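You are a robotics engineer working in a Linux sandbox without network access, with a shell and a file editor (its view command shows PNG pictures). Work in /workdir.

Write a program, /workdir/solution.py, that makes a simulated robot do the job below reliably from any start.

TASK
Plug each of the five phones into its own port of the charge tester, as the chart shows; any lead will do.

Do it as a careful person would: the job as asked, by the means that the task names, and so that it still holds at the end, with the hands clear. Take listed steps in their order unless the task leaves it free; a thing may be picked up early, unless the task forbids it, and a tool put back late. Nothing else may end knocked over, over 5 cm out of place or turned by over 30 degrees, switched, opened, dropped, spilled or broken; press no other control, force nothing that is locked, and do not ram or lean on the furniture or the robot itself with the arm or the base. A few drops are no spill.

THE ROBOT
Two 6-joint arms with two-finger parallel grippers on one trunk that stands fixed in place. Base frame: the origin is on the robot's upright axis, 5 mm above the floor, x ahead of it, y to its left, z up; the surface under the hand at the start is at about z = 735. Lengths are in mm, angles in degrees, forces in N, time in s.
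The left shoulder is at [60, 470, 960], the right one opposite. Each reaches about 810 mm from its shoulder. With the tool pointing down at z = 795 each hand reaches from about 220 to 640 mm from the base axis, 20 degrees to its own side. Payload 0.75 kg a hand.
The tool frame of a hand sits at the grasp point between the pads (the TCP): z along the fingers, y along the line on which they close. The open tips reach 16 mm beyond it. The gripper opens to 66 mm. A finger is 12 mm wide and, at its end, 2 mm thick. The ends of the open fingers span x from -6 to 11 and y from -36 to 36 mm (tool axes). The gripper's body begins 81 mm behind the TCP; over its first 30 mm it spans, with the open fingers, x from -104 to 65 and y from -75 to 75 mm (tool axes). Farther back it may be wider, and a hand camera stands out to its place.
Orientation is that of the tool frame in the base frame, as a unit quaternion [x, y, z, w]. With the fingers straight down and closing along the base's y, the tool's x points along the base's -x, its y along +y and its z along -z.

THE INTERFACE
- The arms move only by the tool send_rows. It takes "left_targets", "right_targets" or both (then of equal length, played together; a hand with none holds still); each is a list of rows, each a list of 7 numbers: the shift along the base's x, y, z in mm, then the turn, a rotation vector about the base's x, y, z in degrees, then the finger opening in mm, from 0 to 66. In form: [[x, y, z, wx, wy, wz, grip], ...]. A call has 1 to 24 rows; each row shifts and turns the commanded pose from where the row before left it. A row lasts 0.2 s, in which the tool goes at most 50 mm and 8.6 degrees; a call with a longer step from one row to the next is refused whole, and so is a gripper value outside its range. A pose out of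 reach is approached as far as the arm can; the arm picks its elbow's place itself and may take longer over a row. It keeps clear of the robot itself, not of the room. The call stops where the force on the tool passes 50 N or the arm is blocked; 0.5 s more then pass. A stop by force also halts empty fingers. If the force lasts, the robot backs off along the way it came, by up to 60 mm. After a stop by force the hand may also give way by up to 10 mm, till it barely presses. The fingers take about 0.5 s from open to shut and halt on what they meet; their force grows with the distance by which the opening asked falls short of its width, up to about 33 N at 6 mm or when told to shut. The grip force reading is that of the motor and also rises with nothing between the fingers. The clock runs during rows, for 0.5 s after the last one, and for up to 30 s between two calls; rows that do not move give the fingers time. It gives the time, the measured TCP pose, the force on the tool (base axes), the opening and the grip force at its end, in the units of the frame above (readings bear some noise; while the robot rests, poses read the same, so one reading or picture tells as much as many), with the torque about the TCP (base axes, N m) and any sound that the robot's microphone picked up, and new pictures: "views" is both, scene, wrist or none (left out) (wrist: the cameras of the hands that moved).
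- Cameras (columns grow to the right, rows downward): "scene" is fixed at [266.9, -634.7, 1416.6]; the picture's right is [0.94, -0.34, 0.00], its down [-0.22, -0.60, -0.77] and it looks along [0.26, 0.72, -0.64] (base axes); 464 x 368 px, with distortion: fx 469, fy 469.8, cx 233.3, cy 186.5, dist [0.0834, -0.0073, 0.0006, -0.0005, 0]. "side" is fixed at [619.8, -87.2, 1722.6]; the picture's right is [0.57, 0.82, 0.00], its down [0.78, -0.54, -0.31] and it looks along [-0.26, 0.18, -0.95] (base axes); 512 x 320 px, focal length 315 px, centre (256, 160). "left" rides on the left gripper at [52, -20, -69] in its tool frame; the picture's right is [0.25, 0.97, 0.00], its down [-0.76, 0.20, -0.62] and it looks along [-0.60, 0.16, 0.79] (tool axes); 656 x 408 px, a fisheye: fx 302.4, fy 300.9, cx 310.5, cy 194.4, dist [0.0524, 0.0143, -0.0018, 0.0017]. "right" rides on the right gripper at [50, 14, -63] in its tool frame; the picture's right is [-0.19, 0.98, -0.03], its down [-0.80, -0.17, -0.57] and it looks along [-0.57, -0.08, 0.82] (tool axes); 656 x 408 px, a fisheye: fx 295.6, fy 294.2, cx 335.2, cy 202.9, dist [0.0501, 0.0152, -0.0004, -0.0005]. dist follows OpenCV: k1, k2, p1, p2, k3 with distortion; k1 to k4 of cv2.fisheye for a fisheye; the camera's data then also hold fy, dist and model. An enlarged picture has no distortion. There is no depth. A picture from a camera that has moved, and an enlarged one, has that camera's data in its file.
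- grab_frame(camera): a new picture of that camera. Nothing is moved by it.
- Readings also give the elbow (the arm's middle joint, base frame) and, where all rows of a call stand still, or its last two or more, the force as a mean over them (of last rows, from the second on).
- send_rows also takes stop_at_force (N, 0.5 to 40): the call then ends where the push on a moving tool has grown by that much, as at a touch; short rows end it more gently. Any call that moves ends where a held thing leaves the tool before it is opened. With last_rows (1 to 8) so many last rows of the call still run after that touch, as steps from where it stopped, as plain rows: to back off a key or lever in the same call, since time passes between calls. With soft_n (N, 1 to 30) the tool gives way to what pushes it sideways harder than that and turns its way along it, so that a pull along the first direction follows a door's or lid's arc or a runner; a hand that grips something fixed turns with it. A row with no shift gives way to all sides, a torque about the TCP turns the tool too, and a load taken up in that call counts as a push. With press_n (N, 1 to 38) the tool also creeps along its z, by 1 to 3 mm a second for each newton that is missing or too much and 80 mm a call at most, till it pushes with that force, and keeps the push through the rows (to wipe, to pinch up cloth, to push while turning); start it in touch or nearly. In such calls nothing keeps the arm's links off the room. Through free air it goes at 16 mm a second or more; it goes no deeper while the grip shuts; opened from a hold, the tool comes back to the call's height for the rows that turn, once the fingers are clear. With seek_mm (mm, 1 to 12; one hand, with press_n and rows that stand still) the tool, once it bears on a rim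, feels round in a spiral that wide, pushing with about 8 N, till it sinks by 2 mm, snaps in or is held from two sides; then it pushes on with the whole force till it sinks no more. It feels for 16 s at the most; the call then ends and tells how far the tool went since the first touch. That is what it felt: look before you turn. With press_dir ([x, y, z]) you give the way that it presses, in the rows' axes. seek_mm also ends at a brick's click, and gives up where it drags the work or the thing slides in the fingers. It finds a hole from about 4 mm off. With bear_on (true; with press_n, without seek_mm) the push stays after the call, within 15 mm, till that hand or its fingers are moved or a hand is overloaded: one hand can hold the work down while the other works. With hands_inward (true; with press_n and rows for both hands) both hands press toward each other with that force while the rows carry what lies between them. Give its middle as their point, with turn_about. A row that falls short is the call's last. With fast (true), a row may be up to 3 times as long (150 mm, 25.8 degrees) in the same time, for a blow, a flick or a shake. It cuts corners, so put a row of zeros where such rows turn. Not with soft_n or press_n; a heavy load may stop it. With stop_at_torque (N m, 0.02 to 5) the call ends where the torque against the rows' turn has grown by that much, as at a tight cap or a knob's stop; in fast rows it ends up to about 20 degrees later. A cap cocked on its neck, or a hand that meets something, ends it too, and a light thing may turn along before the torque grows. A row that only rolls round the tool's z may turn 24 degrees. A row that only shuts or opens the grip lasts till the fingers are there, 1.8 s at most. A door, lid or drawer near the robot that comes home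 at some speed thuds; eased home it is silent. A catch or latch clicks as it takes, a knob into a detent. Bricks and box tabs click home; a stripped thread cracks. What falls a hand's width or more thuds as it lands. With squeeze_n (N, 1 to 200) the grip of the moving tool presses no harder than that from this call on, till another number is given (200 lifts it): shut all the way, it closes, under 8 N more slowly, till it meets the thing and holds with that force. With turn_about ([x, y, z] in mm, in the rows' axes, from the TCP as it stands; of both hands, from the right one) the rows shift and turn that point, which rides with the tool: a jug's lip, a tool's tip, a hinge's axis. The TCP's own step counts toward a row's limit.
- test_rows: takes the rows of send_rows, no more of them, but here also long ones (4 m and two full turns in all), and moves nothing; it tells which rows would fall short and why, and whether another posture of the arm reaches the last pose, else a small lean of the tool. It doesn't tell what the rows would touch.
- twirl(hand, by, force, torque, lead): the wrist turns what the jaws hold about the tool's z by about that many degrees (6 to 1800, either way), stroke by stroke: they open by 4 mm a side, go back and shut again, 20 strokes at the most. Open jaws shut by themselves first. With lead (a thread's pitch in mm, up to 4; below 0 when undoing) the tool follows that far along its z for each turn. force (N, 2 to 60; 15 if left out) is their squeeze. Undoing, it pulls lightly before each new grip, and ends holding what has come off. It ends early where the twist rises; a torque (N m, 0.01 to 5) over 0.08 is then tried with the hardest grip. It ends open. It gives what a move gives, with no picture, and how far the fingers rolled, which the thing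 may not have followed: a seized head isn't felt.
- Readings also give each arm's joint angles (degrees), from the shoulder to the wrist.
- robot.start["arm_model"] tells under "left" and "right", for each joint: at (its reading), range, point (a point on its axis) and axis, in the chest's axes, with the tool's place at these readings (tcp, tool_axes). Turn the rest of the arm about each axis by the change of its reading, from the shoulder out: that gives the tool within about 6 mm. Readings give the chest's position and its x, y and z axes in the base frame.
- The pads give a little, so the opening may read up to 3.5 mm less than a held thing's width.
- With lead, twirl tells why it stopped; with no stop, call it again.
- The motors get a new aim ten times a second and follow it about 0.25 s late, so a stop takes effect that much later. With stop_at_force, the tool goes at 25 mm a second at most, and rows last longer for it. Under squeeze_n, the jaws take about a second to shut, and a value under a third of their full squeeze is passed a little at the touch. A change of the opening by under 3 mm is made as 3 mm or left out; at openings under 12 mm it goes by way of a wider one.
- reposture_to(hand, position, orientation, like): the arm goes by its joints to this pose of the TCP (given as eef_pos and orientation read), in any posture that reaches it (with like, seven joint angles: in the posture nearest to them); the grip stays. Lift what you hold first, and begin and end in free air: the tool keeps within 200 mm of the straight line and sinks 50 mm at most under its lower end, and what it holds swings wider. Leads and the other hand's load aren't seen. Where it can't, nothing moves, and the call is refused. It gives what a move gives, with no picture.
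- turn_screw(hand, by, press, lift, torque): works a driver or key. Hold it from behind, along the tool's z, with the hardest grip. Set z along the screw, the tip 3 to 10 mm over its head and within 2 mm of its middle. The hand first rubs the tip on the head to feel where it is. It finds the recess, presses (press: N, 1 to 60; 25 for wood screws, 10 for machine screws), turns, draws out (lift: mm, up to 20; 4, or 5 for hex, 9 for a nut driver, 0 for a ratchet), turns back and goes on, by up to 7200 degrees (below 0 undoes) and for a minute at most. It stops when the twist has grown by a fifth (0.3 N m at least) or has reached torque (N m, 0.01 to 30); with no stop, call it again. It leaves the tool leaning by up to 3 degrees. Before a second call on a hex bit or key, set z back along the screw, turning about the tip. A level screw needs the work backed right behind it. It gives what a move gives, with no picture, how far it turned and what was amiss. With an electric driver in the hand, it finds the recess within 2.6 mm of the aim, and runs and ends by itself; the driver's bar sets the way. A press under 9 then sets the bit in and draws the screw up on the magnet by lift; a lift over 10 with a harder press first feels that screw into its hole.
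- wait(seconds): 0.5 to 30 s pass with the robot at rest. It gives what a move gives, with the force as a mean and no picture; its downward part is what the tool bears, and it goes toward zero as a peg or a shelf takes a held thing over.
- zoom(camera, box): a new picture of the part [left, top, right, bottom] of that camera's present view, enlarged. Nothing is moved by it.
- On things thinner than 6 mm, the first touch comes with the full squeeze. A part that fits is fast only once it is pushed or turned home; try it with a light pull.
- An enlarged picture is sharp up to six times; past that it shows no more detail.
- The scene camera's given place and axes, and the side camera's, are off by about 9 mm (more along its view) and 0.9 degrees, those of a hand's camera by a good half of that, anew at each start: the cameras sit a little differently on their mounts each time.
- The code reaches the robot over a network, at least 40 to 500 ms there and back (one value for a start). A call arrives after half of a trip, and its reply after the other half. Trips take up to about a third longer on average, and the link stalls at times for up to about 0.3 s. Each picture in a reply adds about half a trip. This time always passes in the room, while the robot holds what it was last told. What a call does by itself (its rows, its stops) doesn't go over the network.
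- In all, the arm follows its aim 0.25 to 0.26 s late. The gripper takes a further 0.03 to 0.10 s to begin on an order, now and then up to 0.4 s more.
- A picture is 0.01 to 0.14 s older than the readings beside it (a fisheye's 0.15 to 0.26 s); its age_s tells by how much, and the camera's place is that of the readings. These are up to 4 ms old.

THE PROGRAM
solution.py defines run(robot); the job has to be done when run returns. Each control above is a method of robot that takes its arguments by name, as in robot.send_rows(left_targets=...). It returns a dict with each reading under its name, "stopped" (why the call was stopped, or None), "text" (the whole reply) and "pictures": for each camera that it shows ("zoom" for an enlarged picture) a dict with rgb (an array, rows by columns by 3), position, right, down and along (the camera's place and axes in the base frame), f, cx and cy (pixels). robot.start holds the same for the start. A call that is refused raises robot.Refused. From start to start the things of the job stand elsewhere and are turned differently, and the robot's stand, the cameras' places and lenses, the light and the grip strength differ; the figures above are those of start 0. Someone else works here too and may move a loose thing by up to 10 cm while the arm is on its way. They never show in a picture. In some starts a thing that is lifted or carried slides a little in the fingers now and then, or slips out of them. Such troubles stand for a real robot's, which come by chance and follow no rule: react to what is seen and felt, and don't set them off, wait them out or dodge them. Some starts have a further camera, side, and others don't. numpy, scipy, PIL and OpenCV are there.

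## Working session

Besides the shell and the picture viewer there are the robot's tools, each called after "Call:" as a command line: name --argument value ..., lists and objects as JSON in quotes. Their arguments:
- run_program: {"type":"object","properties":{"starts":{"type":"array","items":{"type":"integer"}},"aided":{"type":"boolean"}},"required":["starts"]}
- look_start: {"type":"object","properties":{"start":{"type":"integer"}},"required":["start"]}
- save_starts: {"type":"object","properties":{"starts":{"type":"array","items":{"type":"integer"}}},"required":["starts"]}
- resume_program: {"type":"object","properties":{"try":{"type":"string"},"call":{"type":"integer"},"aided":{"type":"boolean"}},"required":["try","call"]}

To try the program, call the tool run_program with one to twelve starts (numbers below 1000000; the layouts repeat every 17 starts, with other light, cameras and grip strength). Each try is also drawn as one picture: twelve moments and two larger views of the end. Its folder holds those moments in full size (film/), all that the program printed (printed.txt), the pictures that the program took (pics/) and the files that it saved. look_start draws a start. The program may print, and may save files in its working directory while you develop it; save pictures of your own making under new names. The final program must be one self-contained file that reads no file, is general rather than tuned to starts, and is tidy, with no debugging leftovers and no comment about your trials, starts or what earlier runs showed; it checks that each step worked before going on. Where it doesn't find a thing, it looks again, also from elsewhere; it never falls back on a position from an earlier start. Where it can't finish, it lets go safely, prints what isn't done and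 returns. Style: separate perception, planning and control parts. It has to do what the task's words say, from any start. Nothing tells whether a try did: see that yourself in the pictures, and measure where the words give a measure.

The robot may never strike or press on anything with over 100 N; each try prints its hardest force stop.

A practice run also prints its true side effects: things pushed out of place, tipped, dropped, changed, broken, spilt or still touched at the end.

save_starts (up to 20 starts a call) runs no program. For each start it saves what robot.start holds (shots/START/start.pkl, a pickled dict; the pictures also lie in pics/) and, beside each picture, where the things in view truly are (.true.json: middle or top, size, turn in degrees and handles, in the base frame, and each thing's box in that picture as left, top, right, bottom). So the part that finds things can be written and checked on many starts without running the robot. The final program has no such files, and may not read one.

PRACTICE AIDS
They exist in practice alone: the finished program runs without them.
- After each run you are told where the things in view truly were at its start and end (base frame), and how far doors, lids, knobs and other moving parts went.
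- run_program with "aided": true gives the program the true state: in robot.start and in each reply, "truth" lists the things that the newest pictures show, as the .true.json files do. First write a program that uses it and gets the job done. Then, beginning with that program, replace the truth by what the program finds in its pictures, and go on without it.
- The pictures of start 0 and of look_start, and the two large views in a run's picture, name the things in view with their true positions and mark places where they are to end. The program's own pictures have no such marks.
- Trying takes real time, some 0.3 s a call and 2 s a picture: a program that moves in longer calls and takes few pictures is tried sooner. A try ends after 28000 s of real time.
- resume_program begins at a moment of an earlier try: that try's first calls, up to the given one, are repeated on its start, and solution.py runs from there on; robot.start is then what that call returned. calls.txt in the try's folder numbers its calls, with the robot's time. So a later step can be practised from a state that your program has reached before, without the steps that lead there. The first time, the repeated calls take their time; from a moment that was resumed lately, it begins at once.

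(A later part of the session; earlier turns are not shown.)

```bash
cd /workdir && wc -l src/*.py dev/debug.py && cat src/a_geometry.py src/b_vision.py src/c_model.py
```

```text
  153 src/a_geometry.py
  267 src/b_vision.py
  174 src/c_model.py
  307 src/d_find.py
  201 src/e_plan.py
  167 src/f_arm.py
  131 src/g_survey.py
  179 src/h_handle.py
  107 src/i_job.py
   99 dev/debug.py
 1785 total
"""Plug five phones into the ports of a charge tester, as its chart shows.

Lengths are in mm, angles in degrees and forces in N. A pose is a 4 x 4 matrix. The x axis of a plug's or a
socket's pose points the way in which the plug goes in, and its z axis points up.
"""
import collections
import contextlib
import functools
import itertools
from dataclasses import dataclass, replace

import cv2
import numpy as np
from scipy.optimize import least_squares, linear_sum_assignment
from scipy.spatial import ConvexHull
from scipy.spatial.transform import Rotation


class Trouble(Exception):
    """A step did not work."""


class NotThere(Trouble):
    """A closer look does not show what was seen from afar."""


# ======================================================================================================================
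# Geometry
# ======================================================================================================================

def unit(v):
    return v / (np.linalg.norm(v, axis=-1, keepdims=True) + 1e-12)


def rotation(vector):
    return Rotation.from_rotvec(np.array(vector, float), degrees=True).as_matrix()


def pose(place=(0, 0, 0), turn=(0, 0, 0)):
    result = np.eye(4)
    result[:3, :3], result[:3, 3] = cv2.Rodrigues(np.radians(np.array(turn, float)))[0], place
    return result


def level(place, heading):
    return pose(place, (0, 0, heading))


def heading_of(frame):
    return np.degrees(np.arctan2(frame[1, 0], frame[0, 0]))


def wrap(angle):
    return (angle + 180) % 360 - 180


def apply(frame, points):
    return np.asarray(points, float) @ frame[:3, :3].T + frame[:3, 3]


def inverse(frame):
    return np.linalg.inv(frame)


def difference(to, start):
    """The shift and the rotation vector that lead from one pose to another."""
    turn = Rotation.from_matrix(to[:3, :3] @ start[:3, :3].T).as_rotvec(degrees=True)
    return np.r_[to[:3, 3] - start[:3, 3], turn]


def grid(*axes):
    return np.stack(np.meshgrid(*axes, indexing="ij"), -1).reshape(-1, len(axes)).astype(float)


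DOWN = pose(turn=(0, 180, 0))
CORNER = np.array([8.0, 0, 16])


def hand_pose(place, heading, lean):
    """The pose of a tool whose fingers lean ahead and have their lowest corners to either side of a place."""
    return level(place, heading) @ pose(turn=(0, -lean, 0)) @ DOWN @ pose(-CORNER)


class Solid:
    """A convex body, given by its corners."""

    def __init__(self, corners):
        self.planes = np.unique(ConvexHull(corners).equations.round(6), axis=0)

    def hides(self, eye, points, margins=0):
        normals, offsets = self.planes[:, :3], self.planes[:, 3] - np.reshape(margins, (-1, 1))
        rate = (points - eye) @ normals.T
        crossing = -(normals @ eye + offsets) / np.where(np.abs(rate) < 1e-9, 1e-9, rate)
        enters = np.where(rate < 0, crossing, 0).max(1)
        leaves = np.where(rate < 0, np.inf, crossing).min(1)
        return enters < np.minimum(leaves, 1)

    def distance(self, points):
        return (points @ self.planes[:, :3].T + self.planes[:, 3]).max(-1)


class Chain:
    """Kinematics of one six-joint arm."""
    JOINTS = [0, 1, 3, 4, 5, 6]

    def __init__(self, model, chest):
        self.zero = np.array(model["at"])[self.JOINTS]
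        self.limits = np.array(model["range"])[self.JOINTS]
        self.points = np.array(model["point"])[self.JOINTS] + chest
        self.axes = unit(np.array(model["axis"])[self.JOINTS])
        self.tool = pose(np.array(model["tcp"]) + chest)
        self.tool[:3, :3] = Rotation.from_matrix(np.array(model["tool_axes"]).T).as_matrix()

    def links(self, angles):
        """The tool's pose, and each joint's axis and a point on it."""
        frame, axes, points = np.eye(4), [], []
        for axis, point, change in zip(self.axes, self.points, angles - self.zero):
            axes.append(frame[:3, :3] @ axis)
            points.append(frame[:3, :3] @ point + frame[:3, 3])
            joint = pose(turn=axis * change)
            joint[:3, 3] = point - joint[:3, :3] @ point
            frame = frame @ joint
        return frame @ self.tool, np.array(axes), np.array(points)

    def forward(self, angles):
        return self.links(angles)[0]

    def jacobian(self, angles, spot=(0, 0, 0)):
        """Shift of a spot in the tool, and turn of the tool, for a degree of each joint."""
        tool, axes, points = self.links(angles)
        return np.vstack([np.radians(np.cross(axes, apply(tool, spot) - points)).T, axes.T])

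    def weight(self, angles):
        """The torque (N m) of the arm's own weight on each joint."""
        tool, axes, points = self.links(angles)
        torque = np.zeros(6)
        for mass, place, joints in ((0.75, points[2], 2), (0.45, points[4], 3), (0.85, apply(tool, (8, 0, -90)), 6)):
            torque[:joints] -= 9.81e-3 * mass * np.cross(axes, place - points)[:joints, 2]
        return torque

    def solve(self, target, angles):
        """The joint angles near the given ones that bring the tool to a pose, or None."""
        angles = np.array(angles, float)
        for _ in range(40):
            error = difference(target, self.forward(angles))
            if np.abs(error).max() < 1e-3:
                return angles
            jacobian = self.jacobian(angles)
            step = np.linalg.solve(jacobian.T @ jacobian + 1e-6 * np.eye(6), jacobian.T @ error)
            angles += step * min(1, 20 / np.abs(step).max())
        return None


# ======================================================================================================================
# Perception: pictures, and fitting the outlines of known shapes to them
# ======================================================================================================================

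def sample(image, pixels):
    flat = pixels.reshape(-1, pixels.shape[-2], 2).astype(np.float32)
    values = cv2.remap(image, flat, None, cv2.INTER_LINEAR)
    return values.reshape(pixels.shape[:-1] + image.shape[2:])


class View:
    """An undistorted picture, with the pose of its camera and of the tool that carries the camera."""

    def __init__(self, picture, camera, tool=None):
        self.rgb = picture["rgb"].astype(np.float32)
        self.size = np.array(self.rgb.shape[1::-1])
        self.focal, self.centre = picture["f"], np.array([picture["cx"], picture["cy"]])
        self.camera, self.tool = camera, tool
        self._edges = {}

    @property
    def eye(self):
        return self.camera[:3, 3]

    def project(self, points):
        seen = (points - self.eye) @ self.camera[:3, :3]
        return seen[..., :2] / np.maximum(seen[..., 2:], 1e-3) * self.focal + self.centre

    def shows(self, points, margin=2):
        pixels = self.project(points)
        return ((pixels > margin) & (pixels < self.size - 1 - margin)).all(-1)

    def on_level(self, pixels, height):
        flat = (np.asarray(pixels, float) - self.centre) / self.focal
        rays = np.concatenate([flat, np.ones_like(flat[..., :1])], -1) @ self.camera[:3, :3].T
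        return self.eye + rays * (height - self.eye[2]) / np.minimum(rays[..., 2:], -0.05)

    def colours(self, points):
        return sample(self.rgb, self.project(points))

    def edges(self, blur):
        """The direction of the edge at each pixel, as a vector at twice its angle that is about 1 long on any edge
        which stands out from the grain, whatever its contrast."""
        if not self._edges:
            smooth = cv2.GaussianBlur(self.rgb, (0, 0), 1.2)
            dx, dy = (cv2.Scharr(smooth, -1, *order) / 32 for order in ((1, 0), (0, 1)))
            xx, yy, xy = (dx * dx).sum(2), (dy * dy).sum(2), (dx * dy).sum(2)
            energy = xx + yy
            floor = 8 * np.median(energy) + 1 + 0.5 * cv2.dilate(energy, np.ones((5, 5), np.uint8))
            self._edges[0] = np.dstack([xx - yy, 2 * xy]) * (1.5 / (energy + floor))[..., None].astype(np.float32)
        if blur not in self._edges:
            self._edges[blur] = cv2.GaussianBlur(self._edges[0], (0, 0), blur)
        return self._edges[blur]

    def trace(self, shape, frame, scale=1.0):
        """The points of a shape's outline that are in sight, with their pixels, normals and weights."""
        points, tangents, weights = shape.outline(apply(inverse(frame), self.eye) / scale)
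        pixels = self.project(apply(frame, points * scale))
        along = self.project(apply(frame, (points + 0.01 * tangents) * scale)) - pixels
        weights = weights * np.linalg.norm(along, axis=1)
        return points, pixels, unit(along)[:, ::-1] * (1, -1), weights / weights.clip(0).sum()


def doubled(normals):
    return np.c_[normals[:, 0] ** 2 - normals[:, 1] ** 2, 2 * normals[:, 0] * normals[:, 1]]


def strokes(lines, spacing):
    """Points along (start, end, weight) lines, with the piece of line and the weight that each stands for."""
    starts, ends, weights = (np.array(part, float) for part in zip(*lines))
    counts = np.maximum(1, np.round(np.linalg.norm(ends - starts, axis=1) / spacing)).astype(int)
    line = np.repeat(np.arange(len(counts)), counts)
    pieces = ((ends - starts) / counts[:, None])[line]
    rank = np.arange(len(line)) - np.repeat(np.cumsum(counts) - counts, counts)
    return starts[line] + pieces * (rank[:, None] + 0.5), pieces, weights[line]


@dataclass
class Fit:
    frame: np.ndarray
    scale: float
    quality: float

    @property
    def place(self):
        return self.frame[:3, 3]


def align(sights, frame, spread, scale=1.0, count=250):
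    """Fit a shape to one or more (view, shape) pairs by an annealed search round a first guess.

    spread tells how far the guess may be off: three shifts and three turns in its own axes, and its relative size.
    """
    spread = np.array(spread, float)
    free = np.diag(spread)[spread > 0]
    chance = np.random.default_rng(0)

    def placed(guess):
        change = guess @ free
        return frame @ pose(change[:3], change[3:6]), scale * (1 + change[6])

    def pixels_of(view, points, guesses):
        changes = guesses @ free
        turned = points @ rotation(changes[:, 3:6]).transpose(0, 2, 1) * scale * (1 + changes[:, 6, None, None])
        return view.project(apply(frame, turned + changes[:, None, :3]))

    def scores(traces, guesses, blur):
        return np.mean([np.tensordot(sample(view.edges(blur), pixels_of(view, points, guesses)),
                                     doubled(normals) * weights[:, None], 2)
                        for view, (points, _, normals, weights) in traces], 0)

    best, step = np.zeros((1, len(free))), None
    while step is None or step > 0.15:
        traces = [(view, view.trace(shape, *placed(best[0]))) for view, shape in sights]
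        metric = 0
        for view, (points, pixels, normals, weights) in traces:
            rates = ((pixels_of(view, points, best[0] + 1e-3 * np.eye(len(free))) - pixels) * normals).sum(2) * 1e3
            metric = metric + (rates * weights) @ rates.T / len(traces)
        if step is None:
            step = max(np.sqrt(np.trace(metric)) / 4, 1.5)
            guesses = chance.normal(size=(5 * count, len(free)))
        else:
            scatter = np.linalg.inv(metric * len(free) / step ** 2 + 4 * np.eye(len(free)))
            guesses = best[chance.integers(len(best), size=count)]
            guesses = guesses + chance.normal(size=guesses.shape) @ np.linalg.cholesky(scatter).T
            step *= 0.72
        guesses = np.vstack([best, guesses])
        blur = 2 ** int(np.clip(np.round(np.log2(step)), 0, 3))
        merit = scores(traces, guesses, blur) * np.hypot(1, blur / 1.5) - 0.004 * (guesses ** 2).sum(1)
        best = guesses[np.argsort(-merit)[:25 if step > 1.5 else 8]]
    return Fit(*placed(best[0]), scores(traces, best[:1], 1)[0])


def scan(view, shape, height, headings, scale=1.0, tiles=3, most=12):
    """Rough poses of a level shape at a known height, wherever the picture resembles it; the best come first."""
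    reach = 48
    edges = cv2.copyMakeBorder(view.edges(2)[::2, ::2], *[reach] * 4, cv2.BORDER_CONSTANT)
    rows, columns = (np.linspace(0, n - 2 * reach, tiles + 1).astype(int) for n in edges.shape[:2])
    scores = np.zeros((len(headings), rows[-1], columns[-1]), np.float32)
    for (top, bottom), (left, right) in itertools.product(zip(rows, rows[1:]), zip(columns, columns[1:])):
        middle = np.array([left + right, top + bottom])
        for index, heading in enumerate(headings):
            _, pixels, normals, weights = view.trace(shape, level(view.on_level(middle, height), heading), scale)
            cells = np.clip(np.round((pixels - middle) / 2).astype(int), -reach, reach) + reach
            (u, v), (width, depth) = cells.min(0), np.ptp(cells, axis=0)
            pattern = np.zeros((depth + 1, width + 1, 2), np.float32)
            np.add.at(pattern, (cells[:, 1] - v, cells[:, 0] - u), doubled(normals) * weights[:, None])
            window = edges[top + v:bottom + v + depth, left + u:right + u + width]
            scores[index, top:bottom, left:right] = cv2.matchTemplate(window, pattern, cv2.TM_CCORR)
    peak = scores.max(0)
    spots = np.argwhere((peak == cv2.dilate(peak, np.ones((7, 7), np.uint8))) & (peak > 0.12))
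    spots = sorted(spots, key=lambda spot: -peak[tuple(spot)])[:most]
    return [level(view.on_level((2 * u, 2 * v), height), headings[scores[:, v, u].argmax()]) for v, u in spots]


# ======================================================================================================================
# Perception: the shapes of fingers, sockets and plugs
# ======================================================================================================================

class Fingers:
    """The ends of both fingers in the tool's frame, at a given opening."""
    RIM = np.array([[13.75, 15.05, -14], [7.85, 1.8, 16], [8, 0, 16], [-2.1, 0, 16], [-12.6, 2.9, -14]])
    SOLID = Solid(np.vstack([RIM, [[-2.1, 1.8, 16], [-12.6, 15.05, -14], [14, 2.9, -14]]]))

    def __init__(self, opening):
        self.offset = np.array([0, opening / 2, 0])

    def outline(self, eye):
        rims = [(self.RIM + self.offset) * (1, side, 1) for side in (1, -1)]
        return strokes([(a, b, 1) for rim in rims for a, b in zip(rim, rim[1:])], 1.5)

    def hide(self, eye, points):
        return np.any([self.SOLID.hides(eye * flip - self.offset, points * flip - self.offset)
                       for flip in ((1, 1, 1), (1, -1, 1))], 0)


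class Rim:
    """The frame round a socket's mouth."""

    def __init__(self, width, height, border):
        lines = []
        for extra in (0, border):
            corners = np.array([[0, 1, 1], [0, -1, 1], [0, -1, -1], [0, 1, -1]]) * (0, width / 2 + extra,
                                                                                    height / 2 + extra)
            lines += [(a, b, 1 + (a[1] == b[1])) for a, b in zip(corners, np.roll(corners, 1, 0))]
        self.lines = strokes(lines, 1.2)

    def outline(self, eye):
        return self.lines


class PlugShape:
    """A rounded body about the origin, with a tapered metal nose ahead of it and a sleeve and the cord behind."""
    ROUNDING, TAPER, SLEEVE, COLLAR, NECK, CORD = 1.65, 1.55, 8.0, 3.2, 2.4, 1.8

    def __init__(self, body, nose):
        self.half, self.nose = np.array(body) / 2, np.array(nose) * (1, 0.5, 0.5)
        self.reach = self.half[0] + self.nose[0]
        self.core = Solid(grid((1, -1), (1, -1), (1, -1)) * (self.half - 0.5))
        ring = np.array([[0, np.cos(a), np.sin(a)] for a in np.arange(6) * np.pi / 3])
        self.sleeve = Solid(np.vstack([ring * 3.4 - (self.half[0], 0, 0), ring * 2.2 - (self.half[0] + 14, 0, 0)]))
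        self.parts = [Solid(grid((1, -1), (1, -1), (1, -1)) * self.half),
                      Solid(grid((0, self.reach), (1, -1), (1, -1)) * (1, *self.nose[1:])),
                      Solid(np.vstack([ring * 3.6 - (self.half[0], 0, 0), ring * 2.6 - (self.half[0] + 22, 0, 0)]))]

    def body_lines(self, eye):
        lines, axes = [], np.eye(3)
        for i, j, k in ((0, 1, 2), (1, 2, 0), (2, 0, 1)):
            for one, other in itertools.product((axes[j], -axes[j]), (axes[k], -axes[k])):
                middle = (one + other) * (self.half - self.ROUNDING)
                a, b = (eye - middle) @ one, (eye - middle) @ other
                if max(a, b) > 0:
                    crease = min(a, b) > 0
                    bulge = one + other if crease else one * abs(b) + other * abs(a)
                    middle = middle + self.ROUNDING * bulge / np.sqrt(bulge @ bulge)
                    span = axes[i] * (self.half[i] - self.ROUNDING)
                    lines.append((middle - span, middle + span, 0.3 if crease else 1))
        return lines

    def nose_lines(self, eye):
        front, (_, y, z), end = self.half[0], self.nose, self.reach - self.TAPER
        left, right = (z if abs(eye[1]) < y or side * eye[1] < 0 else -z for side in (1, -1))
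        return [((front, y, left), (end, y, left), 0.6), ((front, -y, right), (end, -y, right), 0.6),
                ((end, y, z), (end, -y, z), 0.6)]

    def tail_lines(self, eye):
        back, neck = np.array([-self.half[0], 0, 0]), np.array([-self.half[0] - self.SLEEVE, 0, 0])
        up, aside = unit(np.array([[0, eye[1], eye[2]], [0, eye[2], -eye[1]]]))
        lines = []
        for out in (aside, -aside):
            lines += [(back + out * self.COLLAR, neck + out * self.NECK, 1),
                      (neck + out * self.CORD, neck + out * self.CORD - (4, 0, 0), 0.4)]
        arc = [neck + self.NECK * (aside * np.cos(a) + up * np.sin(a)) for a in np.linspace(0, np.pi, 6)]
        return lines + [(a, b, 0.7) for a, b in zip(arc, arc[1:])]

    def outline(self, eye):
        body, rest = strokes(self.body_lines(eye), 1.5), strokes(self.nose_lines(eye) + self.tail_lines(eye), 1.5)
        seen = ~np.r_[self.sleeve.hides(eye, body[0]), self.core.hides(eye, rest[0])]
        return tuple(np.concatenate(parts)[seen] for parts in zip(body, rest))


class PlainTopped:
    """A plug's shape for searching: edges along its top count against it, since cords have them."""

    def __init__(self, shape):
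        x, y, z = shape.half
        self.shape = shape
        self.top = strokes([((3 - x, across, z), (x - 3, across, z), -0.7) for across in np.linspace(3 - y, y - 3, 3)], 3)

    def outline(self, eye):
        points, tangents, weights = self.shape.outline(eye)
        weights = weights * (1 + (np.abs(tangents[:, 0]) < 1e-6))
        return tuple(np.concatenate(parts) for parts in zip((points, tangents, weights), self.top))


@dataclass(eq=False)
class Kind:
    """A kind of plug and the socket that takes it, at their nominal size."""
    name: str
    plug: PlugShape
    rim: Rim


WIDE = Kind("wide", PlugShape((24.3, 16, 9.2), (9, 12.1, 4.5)), Rim(13.25, 5.7, 0.65))
SLIM = Kind("slim", PlugShape((23, 12, 7.8), (6.5, 8.2, 2.6)), Rim(9.1, 3.45, 0.55))


# ======================================================================================================================
# Perception: where the arms truly are
# ======================================================================================================================

class TrueArm:
    """An arm whose links are off from the motors' angles, by a fixed amount and by yielding to their weight."""
    SPREAD = np.array([0.8, 0.6, 0.8, 2.5, 1.2, 3.5] + [0.06, 0.12, 0.8, 0.8] + [0.7] * 3 + [0.3] * 3)
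    LEAST_BEND, LEAST_ELBOW = 7, 22

    def __init__(self, chain):
        self.chain, self.errors = chain, np.zeros(len(self.SPREAD))

    def effects(self, angles):
        """The turn of each link for a unit of each error of the joints."""
        return np.c_[np.eye(6), np.diag(self.chain.weight(angles))[:, 1:5]]

    def offsets(self, angles):
        return self.effects(angles) @ self.errors[:-6]

    @property
    def fingers(self):
        return pose(self.errors[-6:-3], self.errors[-3:])

    def tool(self, angles):
        return self.chain.forward(angles + self.offsets(angles)) @ self.fingers

    def sensitivity(self, angles, spot):
        """The shift of a spot in the tool's frame for a unit of each error."""
        links = angles + self.offsets(angles)
        axes = self.chain.forward(links)[:3, :3]
        return np.c_[self.chain.jacobian(links, spot)[:3] @ self.effects(angles), axes,
                     axes @ np.radians(np.cross(np.eye(3), spot)).T]

    def solve(self, target, near):
        """The motor angles for a true pose, or None where that is out of reach or the wrist nearly straight."""
        links = self.chain.solve(target @ inverse(self.fingers), near)
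        if links is None:
            return None
        angles = links - self.offsets(links - self.offsets(links))
        return angles if self.margin(angles) > 0 else None

    def reaches(self, *targets):
        """Whether the arm, coming from above, gets to each of some poses with room to spare."""
        angles = self.chain.zero
        for target in targets:
            path = self.path(angles, [target], 150)
            if path is None or self.margin(path[-1]) < 7 or abs(path[-1][3]) > 125:
                return False
            angles = path[-1]
        return True

    def margin(self, angles):
        low, high = self.chain.limits.T
        return min((angles - low).min() - 3, (high - angles).min() - 3, angles[4] - self.LEAST_BEND,
                   angles[2] - self.LEAST_ELBOW)

    def path(self, angles, targets, step):
        """Motor angles along straight lines through true poses, or None."""
        path, start = [angles], self.tool(angles)
        for target in targets:
            change = difference(target, start)
            count = int(max(np.linalg.norm(change[:3]), 4.5 * np.linalg.norm(change[3:])) / step) + 1
            for part in np.arange(1, count + 1) / count:
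                between = pose(turn=change[3:] * part) @ start
                between[:3, 3] = start[:3, 3] + change[:3] * part
                angles = self.solve(between, path[-1])
                if angles is not None:
                    path.append(angles)
            if angles is None:
                return None
            start = target
        return path[1:]


@dataclass(eq=False)
class Socket:
    kind: Kind
    name: str
    frame: np.ndarray = None
    lead: str = None


class Rig:
    """The row of ports and phones. Every sighting of a socket refines the row and the models of both arms."""
    PORT_PITCH, PORT_HEIGHT = 32, 42

    def __init__(self, models, first, last):
        self.models, self.sightings = models, []
        self.ports = [Socket(WIDE, f"port {number}") for number in range(1, 6)]
        self.phones, self.slim_scales = [], [1.0]
        heading = np.degrees(np.arctan2(last[0] - first[0], first[1] - last[1]))
        self.guess = np.r_[(first + last) / 2, heading, self.PORT_PITCH, 0, 0]
        self.spread = np.array([100, 100, 15, 30, 3, 8, 4.0])
        self.values = self.guess.copy()
        self.lay_out()

    @property
    def sockets(self):
        return self.ports + self.phones

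    @property
    def frame(self):
        return level(self.values[:3], self.values[3])

    @property
    def table(self):
        return self.values[2] - self.PORT_HEIGHT * self.scale(WIDE)

    def scale(self, kind):
        return self.values[4] / self.PORT_PITCH if kind is WIDE else np.median(self.slim_scales)

    @property
    def span(self):
        return self.values[8::3].min() - 50, self.values[8::3].max() + 50

    def front(self, across):
        """How far the tester's or the racks' front lies behind the ports, and how high it stands."""
        tester = np.abs(across) < 2.75 * self.values[4]
        return np.where(tester, 0, self.values[5] - 1), np.where(tester, 72 * self.scale(WIDE), 48)

    def covers(self, places, margin=0):
        """Whether places on the table lie under the tester or a rack."""
        behind, across, _ = np.moveaxis(apply(inverse(self.frame), places), -1, 0)
        return (behind > self.front(across)[0] - margin) & (across > self.span[0]) & (across < self.span[1])

    def places(self, values):
        """The values are the middle port's place, the row's heading, the ports' pitch, how far the phones lie
        behind and above the ports, and each phone's own offset."""
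        ports = np.outer(2 - np.arange(5), (0, values[4], 0))
        phones = values[7:].reshape(-1, 3) + (values[5], 0, values[6])
        return apply(level(values[:3], values[3]), np.vstack([ports, phones]))

    def lay_out(self):
        for socket, place in zip(self.sockets, self.places(self.values)):
            socket.frame = level(place, self.values[3])

    def add_phone(self, across):
        self.phones.append(Socket(SLIM, "phone"))
        self.guess, self.values = np.r_[self.guess, 0, across, 0], np.r_[self.values, 0, across, 0]
        self.spread = np.r_[self.spread, 1, 30, 0.2]
        self.lay_out()
        return self.phones[-1]

    def note(self, arm, view, socket, place):
        """Keep the line of sight to a socket, in the frame of the tool."""
        eye, spot = apply(inverse(view.tool), [view.eye, place])
        across = np.linalg.svd([spot - eye])[2][1:]
        self.sightings.append((arm.model, arm.angles, socket, eye, across / (0.15 + 0.001 * np.linalg.norm(spot - eye))))

    def adjust(self):
        size = len(TrueArm.SPREAD)
        spread = np.r_[np.tile(TrueArm.SPREAD, len(self.models)), self.spread]
        for _ in range(3):
            places = self.places(self.values)
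            rates = np.array([self.places(self.values + step) - places for step in 0.01 * np.eye(len(self.values))]) / 0.01
            rows = [np.diag(1 / spread)]
            misses = [np.concatenate([model.errors for model in self.models] + [self.values - self.guess]) / spread]
            for model, angles, socket, eye, across in self.sightings:
                index, first, tool = self.sockets.index(socket), size * self.models.index(model), model.tool(angles)
                spot = apply(inverse(tool), places[index])
                row = np.zeros((3, len(spread)))
                row[:, first:first + size] = -model.sensitivity(angles, spot)
                row[:, -len(self.values):] = rates[:, index].T
                miss = across @ (spot - eye)
                trust = (1 + miss @ miss / 4) ** -0.25
                rows.append(trust * across @ tool[:3, :3].T @ row)
                misses.append(trust * miss)
            step = -np.linalg.lstsq(np.vstack(rows), np.concatenate(misses), rcond=None)[0]
            for model, part in zip(self.models, step[:-len(self.values)].reshape(-1, size)):
                model.errors = model.errors + part
            self.values = self.values + step[-len(self.values):]
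        self.lay_out()
```

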